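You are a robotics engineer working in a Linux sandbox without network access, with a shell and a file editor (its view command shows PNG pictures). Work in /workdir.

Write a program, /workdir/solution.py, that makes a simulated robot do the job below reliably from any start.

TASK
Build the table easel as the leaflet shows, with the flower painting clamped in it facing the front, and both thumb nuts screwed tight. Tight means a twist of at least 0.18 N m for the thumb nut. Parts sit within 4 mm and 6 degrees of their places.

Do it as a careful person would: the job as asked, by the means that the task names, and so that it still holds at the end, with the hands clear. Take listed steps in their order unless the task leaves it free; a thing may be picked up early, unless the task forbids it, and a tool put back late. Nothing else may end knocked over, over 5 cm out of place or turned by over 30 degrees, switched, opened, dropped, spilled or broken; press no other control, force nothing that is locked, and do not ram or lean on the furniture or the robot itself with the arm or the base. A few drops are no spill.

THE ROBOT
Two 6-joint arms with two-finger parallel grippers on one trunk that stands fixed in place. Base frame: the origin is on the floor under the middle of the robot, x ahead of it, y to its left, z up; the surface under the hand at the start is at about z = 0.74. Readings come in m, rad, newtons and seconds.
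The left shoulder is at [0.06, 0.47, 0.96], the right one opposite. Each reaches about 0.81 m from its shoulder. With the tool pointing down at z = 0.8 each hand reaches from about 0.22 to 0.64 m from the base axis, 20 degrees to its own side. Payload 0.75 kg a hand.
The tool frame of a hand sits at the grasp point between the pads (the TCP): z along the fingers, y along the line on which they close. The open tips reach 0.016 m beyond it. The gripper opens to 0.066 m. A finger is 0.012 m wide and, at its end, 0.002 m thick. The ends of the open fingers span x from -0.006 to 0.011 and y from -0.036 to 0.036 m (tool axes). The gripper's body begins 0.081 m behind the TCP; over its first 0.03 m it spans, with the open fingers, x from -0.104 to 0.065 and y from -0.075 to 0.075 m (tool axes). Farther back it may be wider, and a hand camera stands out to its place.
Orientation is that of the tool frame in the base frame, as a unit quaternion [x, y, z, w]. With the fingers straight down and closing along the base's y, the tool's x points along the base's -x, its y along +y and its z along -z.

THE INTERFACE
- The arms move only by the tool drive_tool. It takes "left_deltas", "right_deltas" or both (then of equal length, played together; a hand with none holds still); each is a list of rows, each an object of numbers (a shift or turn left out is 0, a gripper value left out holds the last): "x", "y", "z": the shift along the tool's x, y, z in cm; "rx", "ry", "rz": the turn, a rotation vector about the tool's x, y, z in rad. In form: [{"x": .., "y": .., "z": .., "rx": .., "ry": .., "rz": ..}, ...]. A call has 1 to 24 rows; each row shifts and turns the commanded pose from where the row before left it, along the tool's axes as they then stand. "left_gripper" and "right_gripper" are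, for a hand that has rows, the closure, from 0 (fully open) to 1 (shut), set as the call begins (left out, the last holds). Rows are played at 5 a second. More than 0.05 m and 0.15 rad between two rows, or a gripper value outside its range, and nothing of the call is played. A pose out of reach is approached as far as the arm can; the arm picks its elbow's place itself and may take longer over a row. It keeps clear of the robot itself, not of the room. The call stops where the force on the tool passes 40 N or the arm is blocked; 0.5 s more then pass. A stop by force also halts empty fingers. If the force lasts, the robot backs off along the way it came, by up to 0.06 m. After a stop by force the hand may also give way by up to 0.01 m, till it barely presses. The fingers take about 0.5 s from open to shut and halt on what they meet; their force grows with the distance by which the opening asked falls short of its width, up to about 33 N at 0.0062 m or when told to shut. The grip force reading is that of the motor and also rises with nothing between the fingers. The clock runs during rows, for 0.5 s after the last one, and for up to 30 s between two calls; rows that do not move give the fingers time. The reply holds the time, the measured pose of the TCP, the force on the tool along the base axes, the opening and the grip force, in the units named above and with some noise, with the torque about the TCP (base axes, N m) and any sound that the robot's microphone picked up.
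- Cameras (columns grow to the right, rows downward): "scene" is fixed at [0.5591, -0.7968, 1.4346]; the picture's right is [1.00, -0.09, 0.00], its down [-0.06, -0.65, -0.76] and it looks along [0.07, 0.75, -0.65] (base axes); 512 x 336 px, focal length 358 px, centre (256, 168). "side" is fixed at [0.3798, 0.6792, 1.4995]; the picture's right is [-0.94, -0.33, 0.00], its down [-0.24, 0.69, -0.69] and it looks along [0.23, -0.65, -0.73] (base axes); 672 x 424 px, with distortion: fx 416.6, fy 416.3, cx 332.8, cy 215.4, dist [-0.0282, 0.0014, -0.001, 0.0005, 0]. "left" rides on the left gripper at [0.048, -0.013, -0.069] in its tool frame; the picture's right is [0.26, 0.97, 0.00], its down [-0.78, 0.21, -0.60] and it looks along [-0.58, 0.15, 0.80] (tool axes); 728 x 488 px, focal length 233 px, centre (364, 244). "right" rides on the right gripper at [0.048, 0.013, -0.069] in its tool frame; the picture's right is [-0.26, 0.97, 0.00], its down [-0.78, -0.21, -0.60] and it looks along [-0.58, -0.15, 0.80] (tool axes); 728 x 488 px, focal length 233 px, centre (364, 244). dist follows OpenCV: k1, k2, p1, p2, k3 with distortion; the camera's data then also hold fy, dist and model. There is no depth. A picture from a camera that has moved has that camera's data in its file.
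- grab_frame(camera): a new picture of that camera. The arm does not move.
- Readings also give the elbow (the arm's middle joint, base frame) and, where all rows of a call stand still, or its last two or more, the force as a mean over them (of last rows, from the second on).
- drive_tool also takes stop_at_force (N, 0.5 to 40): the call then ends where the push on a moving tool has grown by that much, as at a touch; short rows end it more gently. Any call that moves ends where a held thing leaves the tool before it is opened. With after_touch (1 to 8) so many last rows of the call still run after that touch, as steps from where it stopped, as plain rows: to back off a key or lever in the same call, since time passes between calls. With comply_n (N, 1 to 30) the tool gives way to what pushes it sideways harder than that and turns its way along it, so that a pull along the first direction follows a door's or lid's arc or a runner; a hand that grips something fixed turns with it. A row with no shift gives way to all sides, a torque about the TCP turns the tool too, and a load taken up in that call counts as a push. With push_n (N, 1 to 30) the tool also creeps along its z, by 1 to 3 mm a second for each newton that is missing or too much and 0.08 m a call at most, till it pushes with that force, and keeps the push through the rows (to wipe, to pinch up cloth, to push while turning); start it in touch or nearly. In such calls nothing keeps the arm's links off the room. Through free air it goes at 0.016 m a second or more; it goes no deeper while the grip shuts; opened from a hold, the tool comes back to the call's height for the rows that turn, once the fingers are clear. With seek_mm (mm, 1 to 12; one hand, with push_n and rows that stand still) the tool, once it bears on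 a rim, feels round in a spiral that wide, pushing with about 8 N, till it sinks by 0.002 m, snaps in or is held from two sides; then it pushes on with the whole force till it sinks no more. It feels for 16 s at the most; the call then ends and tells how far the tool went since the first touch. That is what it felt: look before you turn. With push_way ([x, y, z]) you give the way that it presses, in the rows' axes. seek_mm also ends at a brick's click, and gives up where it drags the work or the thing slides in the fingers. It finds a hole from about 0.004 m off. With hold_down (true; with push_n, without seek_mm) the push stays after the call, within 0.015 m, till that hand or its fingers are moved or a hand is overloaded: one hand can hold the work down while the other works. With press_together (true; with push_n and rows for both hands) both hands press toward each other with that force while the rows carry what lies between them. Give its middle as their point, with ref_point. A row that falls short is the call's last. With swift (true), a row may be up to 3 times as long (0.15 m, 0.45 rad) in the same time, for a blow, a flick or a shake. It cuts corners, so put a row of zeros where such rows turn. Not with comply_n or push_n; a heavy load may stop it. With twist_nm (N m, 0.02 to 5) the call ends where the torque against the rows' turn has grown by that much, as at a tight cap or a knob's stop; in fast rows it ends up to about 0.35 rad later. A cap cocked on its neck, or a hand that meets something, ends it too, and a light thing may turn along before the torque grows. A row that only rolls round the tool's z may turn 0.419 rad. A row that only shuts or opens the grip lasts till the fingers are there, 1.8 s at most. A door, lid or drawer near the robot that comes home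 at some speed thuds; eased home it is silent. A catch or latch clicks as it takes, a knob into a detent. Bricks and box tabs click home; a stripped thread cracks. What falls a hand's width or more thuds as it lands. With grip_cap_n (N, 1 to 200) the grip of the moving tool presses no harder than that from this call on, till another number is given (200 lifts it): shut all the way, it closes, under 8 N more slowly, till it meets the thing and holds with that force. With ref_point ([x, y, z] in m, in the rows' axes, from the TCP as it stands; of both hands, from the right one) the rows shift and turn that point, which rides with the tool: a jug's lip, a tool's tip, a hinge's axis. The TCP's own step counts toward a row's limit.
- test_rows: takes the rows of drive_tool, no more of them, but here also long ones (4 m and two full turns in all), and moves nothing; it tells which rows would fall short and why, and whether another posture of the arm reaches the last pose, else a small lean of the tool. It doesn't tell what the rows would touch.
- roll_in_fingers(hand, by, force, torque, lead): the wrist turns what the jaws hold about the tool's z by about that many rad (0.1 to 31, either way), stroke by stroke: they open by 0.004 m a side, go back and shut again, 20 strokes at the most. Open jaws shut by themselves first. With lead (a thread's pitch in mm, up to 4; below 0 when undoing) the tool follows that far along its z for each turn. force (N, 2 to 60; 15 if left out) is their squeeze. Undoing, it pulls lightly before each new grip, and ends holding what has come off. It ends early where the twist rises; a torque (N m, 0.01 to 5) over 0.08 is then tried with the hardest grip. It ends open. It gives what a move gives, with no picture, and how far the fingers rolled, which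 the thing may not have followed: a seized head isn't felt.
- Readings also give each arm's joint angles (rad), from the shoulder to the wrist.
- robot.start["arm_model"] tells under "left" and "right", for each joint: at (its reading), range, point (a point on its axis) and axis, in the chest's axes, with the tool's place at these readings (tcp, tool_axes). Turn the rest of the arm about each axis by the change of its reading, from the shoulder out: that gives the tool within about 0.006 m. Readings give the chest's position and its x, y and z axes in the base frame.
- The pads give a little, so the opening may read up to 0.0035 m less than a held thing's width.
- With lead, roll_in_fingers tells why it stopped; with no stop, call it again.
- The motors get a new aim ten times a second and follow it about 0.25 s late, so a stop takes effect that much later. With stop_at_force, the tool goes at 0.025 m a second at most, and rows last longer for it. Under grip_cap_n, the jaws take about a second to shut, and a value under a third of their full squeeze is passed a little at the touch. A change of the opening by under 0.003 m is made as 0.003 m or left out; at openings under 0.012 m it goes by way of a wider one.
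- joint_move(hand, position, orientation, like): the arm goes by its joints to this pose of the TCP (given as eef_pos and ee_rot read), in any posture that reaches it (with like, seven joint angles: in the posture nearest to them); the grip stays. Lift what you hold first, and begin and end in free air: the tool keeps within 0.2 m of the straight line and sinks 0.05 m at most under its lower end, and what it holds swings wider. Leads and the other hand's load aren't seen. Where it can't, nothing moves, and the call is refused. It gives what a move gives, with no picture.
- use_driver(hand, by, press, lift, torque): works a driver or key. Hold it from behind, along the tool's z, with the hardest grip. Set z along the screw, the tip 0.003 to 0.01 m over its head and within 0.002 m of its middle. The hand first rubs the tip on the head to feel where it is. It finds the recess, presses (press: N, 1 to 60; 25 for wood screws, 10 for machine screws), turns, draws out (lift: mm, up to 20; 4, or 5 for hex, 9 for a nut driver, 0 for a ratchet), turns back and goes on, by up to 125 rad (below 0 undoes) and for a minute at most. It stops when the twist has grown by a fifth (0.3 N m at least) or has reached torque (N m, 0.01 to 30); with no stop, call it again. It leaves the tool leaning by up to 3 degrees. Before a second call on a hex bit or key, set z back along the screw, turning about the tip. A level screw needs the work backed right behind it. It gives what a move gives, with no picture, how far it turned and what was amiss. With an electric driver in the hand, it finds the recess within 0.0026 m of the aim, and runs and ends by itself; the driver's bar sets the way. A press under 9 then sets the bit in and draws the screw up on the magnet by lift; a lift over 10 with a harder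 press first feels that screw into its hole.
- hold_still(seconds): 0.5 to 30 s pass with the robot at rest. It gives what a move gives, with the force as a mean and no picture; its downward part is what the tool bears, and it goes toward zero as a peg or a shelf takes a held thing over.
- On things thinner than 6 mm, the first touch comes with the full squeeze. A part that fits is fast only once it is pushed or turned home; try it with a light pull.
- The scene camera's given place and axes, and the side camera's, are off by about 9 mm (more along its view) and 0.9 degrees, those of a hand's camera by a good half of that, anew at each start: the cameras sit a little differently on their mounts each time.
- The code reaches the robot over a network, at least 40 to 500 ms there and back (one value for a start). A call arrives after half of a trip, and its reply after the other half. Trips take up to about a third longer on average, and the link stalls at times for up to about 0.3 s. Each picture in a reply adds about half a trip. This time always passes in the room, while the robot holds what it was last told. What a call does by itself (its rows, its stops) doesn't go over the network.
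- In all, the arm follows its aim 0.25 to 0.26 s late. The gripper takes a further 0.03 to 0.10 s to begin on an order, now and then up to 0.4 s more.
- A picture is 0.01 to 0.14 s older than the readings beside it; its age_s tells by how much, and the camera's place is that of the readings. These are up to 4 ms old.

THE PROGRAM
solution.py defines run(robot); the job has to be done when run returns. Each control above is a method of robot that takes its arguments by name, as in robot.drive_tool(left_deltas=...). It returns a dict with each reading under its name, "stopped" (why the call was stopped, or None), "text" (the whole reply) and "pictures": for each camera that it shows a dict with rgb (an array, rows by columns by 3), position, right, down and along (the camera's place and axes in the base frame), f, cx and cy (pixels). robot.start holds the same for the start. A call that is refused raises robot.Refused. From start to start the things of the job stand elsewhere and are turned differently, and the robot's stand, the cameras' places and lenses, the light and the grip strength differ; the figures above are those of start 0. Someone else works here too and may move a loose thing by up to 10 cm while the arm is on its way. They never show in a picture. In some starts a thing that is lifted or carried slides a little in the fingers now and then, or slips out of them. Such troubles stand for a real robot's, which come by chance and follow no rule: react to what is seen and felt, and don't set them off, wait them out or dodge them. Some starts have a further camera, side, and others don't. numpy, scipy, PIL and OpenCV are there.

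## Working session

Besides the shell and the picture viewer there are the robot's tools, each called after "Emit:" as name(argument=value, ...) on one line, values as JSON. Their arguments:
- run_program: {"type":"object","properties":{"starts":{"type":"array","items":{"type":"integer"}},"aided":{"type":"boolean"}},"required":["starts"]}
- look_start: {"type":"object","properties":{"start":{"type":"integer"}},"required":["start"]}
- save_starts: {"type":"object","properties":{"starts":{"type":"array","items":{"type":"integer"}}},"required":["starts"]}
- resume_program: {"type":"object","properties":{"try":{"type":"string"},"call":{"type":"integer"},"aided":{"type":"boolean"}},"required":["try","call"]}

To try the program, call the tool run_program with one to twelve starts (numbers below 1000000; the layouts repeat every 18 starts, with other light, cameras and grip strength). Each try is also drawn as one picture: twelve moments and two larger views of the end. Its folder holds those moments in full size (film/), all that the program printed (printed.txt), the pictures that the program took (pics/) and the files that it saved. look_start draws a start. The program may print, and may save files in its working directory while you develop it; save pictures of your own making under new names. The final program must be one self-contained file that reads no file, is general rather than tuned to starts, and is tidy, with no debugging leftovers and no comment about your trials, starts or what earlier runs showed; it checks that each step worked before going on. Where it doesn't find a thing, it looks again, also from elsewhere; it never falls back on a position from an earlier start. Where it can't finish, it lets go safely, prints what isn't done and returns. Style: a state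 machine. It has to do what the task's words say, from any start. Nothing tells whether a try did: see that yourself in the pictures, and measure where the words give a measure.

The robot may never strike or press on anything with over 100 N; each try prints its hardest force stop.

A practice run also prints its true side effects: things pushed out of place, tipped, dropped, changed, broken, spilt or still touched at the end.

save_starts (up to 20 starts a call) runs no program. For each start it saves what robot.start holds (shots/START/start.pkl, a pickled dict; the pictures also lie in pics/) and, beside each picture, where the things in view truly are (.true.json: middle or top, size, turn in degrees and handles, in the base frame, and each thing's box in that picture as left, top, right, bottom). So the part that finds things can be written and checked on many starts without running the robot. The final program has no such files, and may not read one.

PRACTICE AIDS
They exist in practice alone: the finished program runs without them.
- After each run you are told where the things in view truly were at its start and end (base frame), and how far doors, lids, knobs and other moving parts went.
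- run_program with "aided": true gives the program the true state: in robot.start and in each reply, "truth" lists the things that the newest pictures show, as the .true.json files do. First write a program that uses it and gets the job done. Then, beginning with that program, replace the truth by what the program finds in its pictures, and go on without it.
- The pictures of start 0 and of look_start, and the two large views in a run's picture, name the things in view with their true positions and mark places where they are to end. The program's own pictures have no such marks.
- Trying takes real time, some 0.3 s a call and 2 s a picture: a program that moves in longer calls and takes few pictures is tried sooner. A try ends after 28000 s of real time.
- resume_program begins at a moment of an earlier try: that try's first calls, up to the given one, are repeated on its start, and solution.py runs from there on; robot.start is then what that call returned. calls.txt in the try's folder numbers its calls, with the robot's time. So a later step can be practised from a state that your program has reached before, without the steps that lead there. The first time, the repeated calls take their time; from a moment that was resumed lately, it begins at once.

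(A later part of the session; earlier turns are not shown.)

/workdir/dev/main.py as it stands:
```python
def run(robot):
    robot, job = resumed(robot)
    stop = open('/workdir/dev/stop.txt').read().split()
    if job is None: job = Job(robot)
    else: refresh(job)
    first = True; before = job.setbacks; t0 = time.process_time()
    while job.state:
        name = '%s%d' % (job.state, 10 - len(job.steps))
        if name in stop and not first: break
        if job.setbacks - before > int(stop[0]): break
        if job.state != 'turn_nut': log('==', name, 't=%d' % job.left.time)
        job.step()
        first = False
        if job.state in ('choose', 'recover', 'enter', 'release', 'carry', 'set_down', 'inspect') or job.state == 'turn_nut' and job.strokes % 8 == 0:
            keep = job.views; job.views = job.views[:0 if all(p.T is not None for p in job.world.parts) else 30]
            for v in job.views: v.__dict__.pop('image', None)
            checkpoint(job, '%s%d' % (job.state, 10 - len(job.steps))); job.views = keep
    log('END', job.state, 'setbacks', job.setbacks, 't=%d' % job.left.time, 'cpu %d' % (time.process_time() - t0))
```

Emit:
resume_program(try="061_start350", call=551, aided=true)

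```text
start 350: the program ran to its end; ended at 1530 s after 99 calls; force stops 0; side effects: none; picture: runs/064_start350/film.png
truly, at the start (base frame, m): easel upright middle [0.453, -0.244, 0.763], turned 178.0 degrees; stop pin middle [0.345, -0.107, 0.757], turned 118.0 degrees; easel upright middle [0.517, -0.247, 0.763], turned 178.0 degrees; stop pin middle [0.553, -0.173, 0.757], turned 151.0 degrees; easel ledge middle [0.341, 0.279, 0.759], turned 90.0 degrees; flower painting middle [0.577, 0.28, 0.808], turned -89.0 degrees; canvas clamp middle [0.462, 0.279, 0.757], turned -89.0 degrees; head rail middle [0.528, 0.28, 0.755], turned -89.0 degrees; thumb nut middle [0.382, -0.266, 0.756], turned 88.0 degrees; thumb nut middle [0.392, -0.351, 0.756], turned 60.0 degrees; upright board middle [0.445, -0.243, 0.754], turned -92.0 degrees; easel base middle [0.494, 0.045, 0.765], turned -90.0 degrees; rail board middle [0.472, 0.279, 0.754], turned -89.0 degrees; violet bottle cap middle [0.631, -0.084, 0.746], turned -21.0 degrees; violet print cap middle [0.659, 0.185, 0.746], turned -90.0 degrees; white bottle cap middle [0.659, -0.019, 0.746], turned 77.0 degrees
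truly, at the end (base frame, m): easel upright middle [0.48, 0.096, 0.876], turned -71.0 degrees; stop pin middle [0.474, 0.094, 0.815], turned -73.0 degrees; easel upright middle [0.519, -0.017, 0.876], turned -71.0 degrees; stop pin middle [0.513, -0.019, 0.815], turned -88.0 degrees; easel ledge middle [0.493, 0.037, 0.834], turned -71.0 degrees; flower painting middle [0.484, 0.033, 0.895], turned -71.0 degrees; canvas clamp middle [0.464, 0.279, 0.757], turned -91.0 degrees; head rail middle [0.528, 0.28, 0.755], turned -89.0 degrees; thumb nut middle [0.381, -0.266, 0.756], turned 88.0 degrees; thumb nut middle [0.392, -0.351, 0.756], turned 60.0 degrees; rail board middle [0.472, 0.279, 0.754], turned -89.0 degrees; upright board middle [0.444, -0.243, 0.754], turned -92.0 degrees; cork ring middle [0.659, 0.355, 0.744], turned 90.0 degrees; cork ring middle [0.644, 0.275, 0.744], turned 90.0 degrees; peg picture board middle [0.694, -0.415, 0.754], turned -90.0 degrees
check: the painting is not in its place
check: the painting is not in its place
```

```bash
cd /workdir && for d in runs/063* runs/064*; do echo $d; grep "resumed\|trace\|  in \|plan\|at grasp\|TROUBLE\|see \|shut\|centred\|END" $d/log.txt | cut -c1-140; done
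```

```text
runs/063_start349
[539] resumed /workdir/runs/061_start349/cp_0539_release5@12504_4846_496_9536_5177_-1078_8729.pkl 3
[554] trace 0.84 [-0.1 -8.9  0.1  0.1 -3.  -0.4] [(0.69, -4), (0.53, 7), (0.84, -9)]
[555] TROUBLE the painting is not in its place
[559] plan painting left 1.45 inf 0 [  0.   0. 105.] [ 0.3 -0.9  0.3 -0.9 -0.3 -0.1  0.1 -0.2 -1. ]
[578] at grasp [-1.2  0.2 -2.6  0.4 -0.1  0.2]
[579] shut 14.3 26.9
[580]   in -3.0 [ 1.5  1.  -2.7  0.1 -0.   0.2] [-3.5  4.7  0.1] [0. 0. 0.]
[581] centred [ 1.2  0.5 -1.7 -0.1  0.   0.1]
[592] trace 0.91 [ 0.  -2.6  0.  -0.3 -1.3 -0.5] [(0.91, -3)]
[593] TROUBLE the painting is not in its place
[597] plan painting left 2.22 inf 0 [  0. -25. 105.] [ 0.3 -0.9  0.4 -0.9 -0.3 -0.   0.2 -0.4 -0.9]
[611] at grasp [ 0.2  0.  -0.1  0.2  0.  -0. ]
[612] shut 14.3 26.8
[613]   in -3.0 [ 0.3 -2.1 -2.8 -0.4 -0.3 -0.1] [ 5.  -5.6  1.9] [0. 0. 0.]
[619] centred [-0.9 -0.2 -2.2 -0.1 -0.1 -0.1]
[630] trace 0.88 [-0.8  1.9  0.7  0.1 -2.5 -0. ] [(0.88, 2)]
[641] END spot setbacks 2 t=1508 cpu 10
runs/064_start350
[551] resumed /workdir/runs/061_start350/cp_0551_release5@12621_4942_63_9477_5275_-1055_8635.pkl 4
[565] trace 0.9 [ -0.6 -11.7   0.3  -0.1  -1.5   0.2] [(0.66, -2), (0.56, 8), (0.9, -12)]
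[566] TROUBLE the painting is not in its place
[584] plan painting right 2.5 inf 0 [  0. -80. 105.] [-0.  -0.   1.   0.9  0.3  0.  -0.3  0.9 -0. ]
[593] at grasp [-0.1  0.1  1.1  0.4  0.3  0.1]
[594] shut 14.3 27.1
[595]   in -3.0 [ 2.5 -5.8  3.   1.1  0.7 -0.6] [ 2.  -2.   6.6] [-3.8  4.2 -0. ]
[596]   in -2.0 [ 3.  -2.6  2.9  0.4  0.3 -0.7] [ 4.9  0.  -0.2] [-4.8  3.1 -0. ]
[597]   in -2.1 [ 2.6 -2.1  2.9  0.7  0.5 -0.8] [ 0.9 -0.6  6. ] [-4.7  2.3 -0. ]
[598] see [ 3.6 -1.8  0.8  0.1 -0.9 -0.5] ba81/29 up62/5 up87/88 pa57/81 14.3
[599]   in -3.0 [ 1.6 -0.8  1.6  0.6 -0.1 -0.5] [ 1.8 -0.2  4.3] [-2.9  1.  -0. ]
[603] centred [ 0.6 -0.5  2.2  0.   0.   0.1]
[614] trace 0.89 [ 0.1 -6.8  0.1 -0.  -1.9  0.3] [(0.81, -1), (0.7, 5), (0.89, -7)]
[616] TROUBLE the painting is not in its place
[620] plan painting right 2.61 inf 0 [  0. -80. 105.] [-0.  -0.   1.   0.9  0.3  0.  -0.3  0.9 -0. ]
[628] at grasp [ 0.3  0.2 -1.  -0.3 -0.1 -0.2]
[629] shut 14.3 26.9
[630]   in -2.3 [ 1.5 -2.9  0.   0.1  0.  -0.2] [4.9 1.1 0.9] [-1.9  1.8 -0. ]
[631]   in -3.0 [ 1.6 -2.4 -0.   0.2 -0.1 -0.2] [-0.5 -3.1  3.3] [-2.9  2.5 -0.1]
[632]   in -3.0 [ 1.7 -2.3  0.1  0.3 -0.2 -0.3] [-0.5 -2.3  4.5] [-3.   2.3 -0.1]
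[633]   in -3.0 [ 2.2 -2.1  0.1  0.3 -0.4 -0.3] [ 0.1 -2.1  4.4] [-3.4  2.  -0.1]
[637] centred [-0.1  0.2  0.8  0.5  0.   0. ]
[648] trace 0.89 [ 0.2 -0.6 -0.1  0.2 -1.2  0.4] [(0.89, -1)]
[650] END spot setbacks 3 t=1529 cpu 10
```

```bash
cd /workdir && echo 14 > dev/stop.txt && ls && ls src dev && wc -l src/*.py && awk 'length>120 {print FILENAME": "FNR": "length}' src/*.py && cat dev/build.sh
```

```text
__pycache__
dev
pics
runs
shots
solution.py
src
src_old1
src_old2
src_v1
src_v2
src_v3
src_v4
src_v5
src_v6
src_v7
start0
v
dev:
ba.py
ba1.pkl
base0.py
bias.py
build.sh
cam.pkl
cnt.py
creep.py
draw.py
drops.py
dry.py
e1.py
e2.py
e3.py
e4.py
e5.py
e6.py
e7.py
final_v2.py
harness.py
ideal.py
k1.py
kin.py
last.sh
lint.py
main.py
models.py
n1.py
n2.py
n3.py
n4.py
off.py
pk.py
plot.py
pushes.py
rd.py
row.py
s1.py
s10.py
s11.py
s12.py
s13.py
s14.py
s15.py
s16.py
s17.py
s17o.py
s2.py
s20.py
s21.py
s22.py
s23.py
s24.py
s3.py
s4.py
s5.py
s6.py
s7.py
s8.py
s9.py
shares.py
sheet.py
show.py
slides.py
stop.txt
sub.py
t1.py
t10.py
t11.py
t12.py
t13.py
t14.py
t15.py
t16.py
t17.py
t2.py
t3.py
t4.py
t5.py
t6.py
t7.py
t8.py
t9.py
tools.py
u1.py
u10.py
u11.py
u12.py
u13.py
u14.py
u15.py
u16.py
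u2.py
u3.py
u30.py
u31.py
u32.py
u33.py
u34.py
u4.py
u40.py
u41.py
u42.py
u43.py
u44.py
u45.py
u5.py
u6.py
u7.py
u8.py
u9.py
x1.py
x2.py
x3.py
x4.py

src:
a_geom.py
b_shapes.py
c_kin.py
d_vision.py
e_arm.py
f_parts.py
g_search.py
h_look.py
i_plan.py
j_hands.py
k_place.py
l_fasten.py
m_job.py
    98 src/a_geom.py
   100 src/b_shapes.py
    68 src/c_kin.py
   203 src/d_vision.py
   363 src/e_arm.py
   204 src/f_parts.py
   352 src/g_search.py
   189 src/h_look.py
   180 src/i_plan.py
   121 src/j_hands.py
   416 src/k_place.py
   179 src/l_fasten.py
   256 src/m_job.py
  2729 total
src/g_search.py: 212: 122
src/j_hands.py: 17: 166
src/j_hands.py: 60: 126
src/k_place.py: 79: 175
src/k_place.py: 215: 166
src/k_place.py: 216: 152
src/l_fasten.py: 110: 165
src/l_fasten.py: 178: 147
src/l_fasten.py: 179: 125
src/m_job.py: 40: 122
src/m_job.py: 78: 158
src/m_job.py: 179: 170
#!/bin/bash
# build.sh            -> final (lines ending in "# dev" removed)
# build.sh dev/main.py -> with harness
cd /workdir
if [ $# -gt 0 ]; then cat src/*.py dev/harness.py dev/draw.py "$@" > solution.py; else cat src/*.py | grep -v '# dev$' > solution.py; fi
python -m py_compile solution.py && wc -l solution.py
```

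```bash
cd /workdir && diff -r src_v7 src | head -400
```

```text
diff -r src_v7/a_geom.py src/a_geom.py
18c18
< from itertools import islice
---
> from itertools import islice, product
diff -r src_v7/f_parts.py src/f_parts.py
109c109,110
<         self.rail = Part('head rail', RAIL, WOOD, [FLAT], holds, spins(2), Fit(23, 23, 4, 1.3, 6))
---
>         holds += grips([(-6, y, 7) for y in range(-60, 61, 30)], Z, 14)
>         self.rail = Part('head rail', RAIL, WOOD, [FLAT, ON_FRONT], holds, spins(2), Fit(23, 23, 4, 1.3, 6))
diff -r src_v7/g_search.py src/g_search.py
167,168c167,168
< def bored(upright, height, views, world):
<     """How much darker the upright's faces are so many mm above its foot than just beside that, from 0 to 1."""
---
> def bored(part, spots, along, views, world):
>     """How much darker a bar is at some spots (mm) on its faces than just beside them, from 0 to 1."""
170,172c170,171
<     for view in views:
<         face = 7.1 * np.sign(apply(inv(upright.T), view.T[:3, 3])[0])
<         points = apply(upright.T, np.array([(face, 0, height + z) for z in (-11, 11, *range(-4, 5))]) * MM)
---
>     for view, spot in product(views, spots):
>         points = apply(part.T, (spot + np.outer((-11, 11, *range(-4, 5)), along)) * MM)
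210c209,212
<         share *= 0.5 + 0.5 * ramp(bored(part, 67, close, world) - bored(part, 232 - 67, close, world), -0.3, 0.3)
---
>         low, high = (bored(part, [(-7.1, 0, z), (7.1, 0, z)], Z, close, world) for z in (67, 232 - 67))
>         share *= 0.5 + 0.5 * ramp(low - high, -0.3, 0.3)
>     if part is world.rail:
>         share *= 0.7 + 0.3 * ramp(bored(part, list(product([0], (-SPAN, SPAN), (-0.1, 14.1))), Y, close, world), 0.1, 0.3)
diff -r src_v7/j_hands.py src/j_hands.py
48c48
<         margin = 0.04 if len(views) > 1 and not self.side else 0.12
---
>         margin = 0.04 if len(views) > 1 and part.material == WOOD and not self.side else 0.12
67c67
<         return now > 0.3 * meant
---
>         return meant - now < max(0.7 * meant, 4 * MM)
diff -r src_v7/k_place.py src/k_place.py
48c48
<         A nut that has turned over is righted by way of its side, onto which it tips the last few degrees by itself.
---
>         An overturned nut and a rail on its side are put down aslant, and tip the rest of the way by themselves.
50c50,54
<         rest = turn(Y, 102 * DEG) if part in self.world.nuts and part.T[2, 2] < -0.4 else part.rests[0]
---
>         rest = settled = part.rests[0]
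>         if part in self.world.nuts and part.T[2, 2] < -0.4:
>             rest = settled = turn(Y, 102 * DEG)
>         if part is self.world.rail and part.T[2, 0] < -0.7:
>             rest = turn(Y, 45 * DEG)
52,53c56,58
<         places = np.vstack([places, [part.origin]]) if part is self.arm.held else places
<         return places, linking_costs(places, self.arms, part, self.way_in(part, self.side), False)
---
>         places, lying = (np.vstack([poses] + [[part.origin]] * (part is self.arm.held))
>                          for poses in (places, places @ inv(rest) @ settled))
>         return places, linking_costs(lying, self.arms, part, self.way_in(part, self.side), False)
88a94,95
>             if part is self.world.painting:  # the check saw better than this hand how far it has to go
>                 self.aside = pose(Y * (self.offset()[1] - self.off_centre))
322a330,337
>         return 'centre' if self.part is self.world.painting else 'release'
> 
>     def centre(self):
>         """Nothing guides the painting sideways, so the hand shifts it along the ledge to the middle."""
>         out = self.offset()[2] + 0.5 * MM
>         place = self.world.place(self.part, self.side, out) @ self.aside
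>         self.arm.settle(self.tool_for(out), (2.5, 0.7, 1.5, 0.7, 2, 1.5), place, free=False)
>         log('centred', self.offset() / UNITS)  # dev
346a362
>         unguided = part is world.painting
349c365
<             limits = [3, 3, part.fit.near / MM, 4, 4, 4]
---
>             limits = [3, 2 if unguided and self.troubles < 3 else 3, part.fit.near / MM, 4, 4, 4]
355c371
<         if not home() or part is world.painting:  # nothing guides the painting sideways, so it gets the better look
---
>         if unguided or not home():
357,365c373
<             views, results = self.face(part), []
<             for part.out in np.arange(part.fit.seat, part.fit.mouth + 1 * MM, 5 * MM):
<                 world.rebuild()
<                 results.append((*self.locate(part, views), part.T))
<                 if results[-1][0] > 0.7:
<                     break
<             match, error, part.T = max(results, key=lambda r: r[0])
<             part.out = part.fit.seat
<             snap('recheck', views, world, 2)  # dev
---
>             match, error = self.trace(part, self.face(part))
370a379
>             self.off_centre = error[1] * MM
377a387,403
> 
>     def trace(self, part, views):
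>         """Locate a built part from several guesses along its way in, the painting also along the ledge."""
>         fit, results = part.fit, []
>         asides, enough = ((0, 7, -7, 14, -14), 0.85) if part is self.world.painting else ((0,), 0.7)
>         for part.out, aside in product(np.arange(fit.seat, fit.mouth + 1 * MM, 5 * MM), asides):
>             part.twist = pose(Y * aside * MM) @ self.twist
>             self.world.rebuild()
>             match, error = self.locate(part, views)
>             results.append((match - 0.03 * bool(aside), error + [0, aside, 0, 0, 0, 0], part.T))
>             if match > enough:
>                 break
>         part.out, part.twist = fit.seat, self.twist
>         match, error, part.T = max(results, key=lambda r: r[0])
>         log('trace', match, error, [(round(float(r[0]), 2), round(float(r[1][1]))) for r in results])  # dev
>         snap('recheck', views, self.world, 2)  # dev
>         return match, error
diff -r src_v7/l_fasten.py src/l_fasten.py
114,117c114,116
<         if pin.out > ((0.6 if self.inspected else 1.2) + 0.5 * self.pokes) * MM:
<             if self.pokes < 5 and self.all_pokes < 24:
<                 return 'press_pin'
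<             print(f'A stop pin still stands {pin.out / MM:.0f} mm out.')
---
>         allowed = ((0.6 if self.inspected else 1.2) + 0.5 * self.pokes) * MM
>         if pin.out > allowed and self.pokes < 5 and self.all_pokes < 24:
>             return 'press_pin'
diff -r src_v7/m_job.py src/m_job.py
15c15
<         self.views, self.sought, self.tight = [], [], []
---
>         self.views, self.sought, self.tight, self.astray = [], [], [], []
17c17,18
<         self.twist, self.aside, self.counter, self.wound = np.eye(4), np.eye(4), np.zeros(3), 0.0
---
>         self.twist, self.aside, self.counter = np.eye(4), np.eye(4), np.zeros(3)
>         self.wound = self.off_centre = 0.0
185,187c186,188
<             match, error = self.locate(part, views)
<             if match > 0.45 and np.any(np.abs(error) > [4, 4, 4, 6, 6, 6]):
<                 print(f'The {part.name} is not quite in its place.')
---
>             match, (x, y, high, *_) = self.locate(part, views)
>             if match > 0.45 and max(np.hypot(x, y), high) > 4:
>                 self.astray.append(part)
197c198,202
<         print('The easel is built and both thumb nuts are tight.')
---
>         astray = [part.name for part in self.astray + [pin for pin in self.world.pins if pin.out > 4 * MM]]
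>         if astray:
>             print('Not done: out of place by more than 4 mm:', ', '.join(astray))
>         else:
>             print('The easel is built and both thumb nuts are tight.')
212c217
<             if self.failed in ('align', 'enter', 'insert') and self.troubles % 2 and self.firm(arm):
---
>             if self.failed in ('align', 'enter', 'insert', 'centre') and self.troubles % 2 and self.firm(arm):
```

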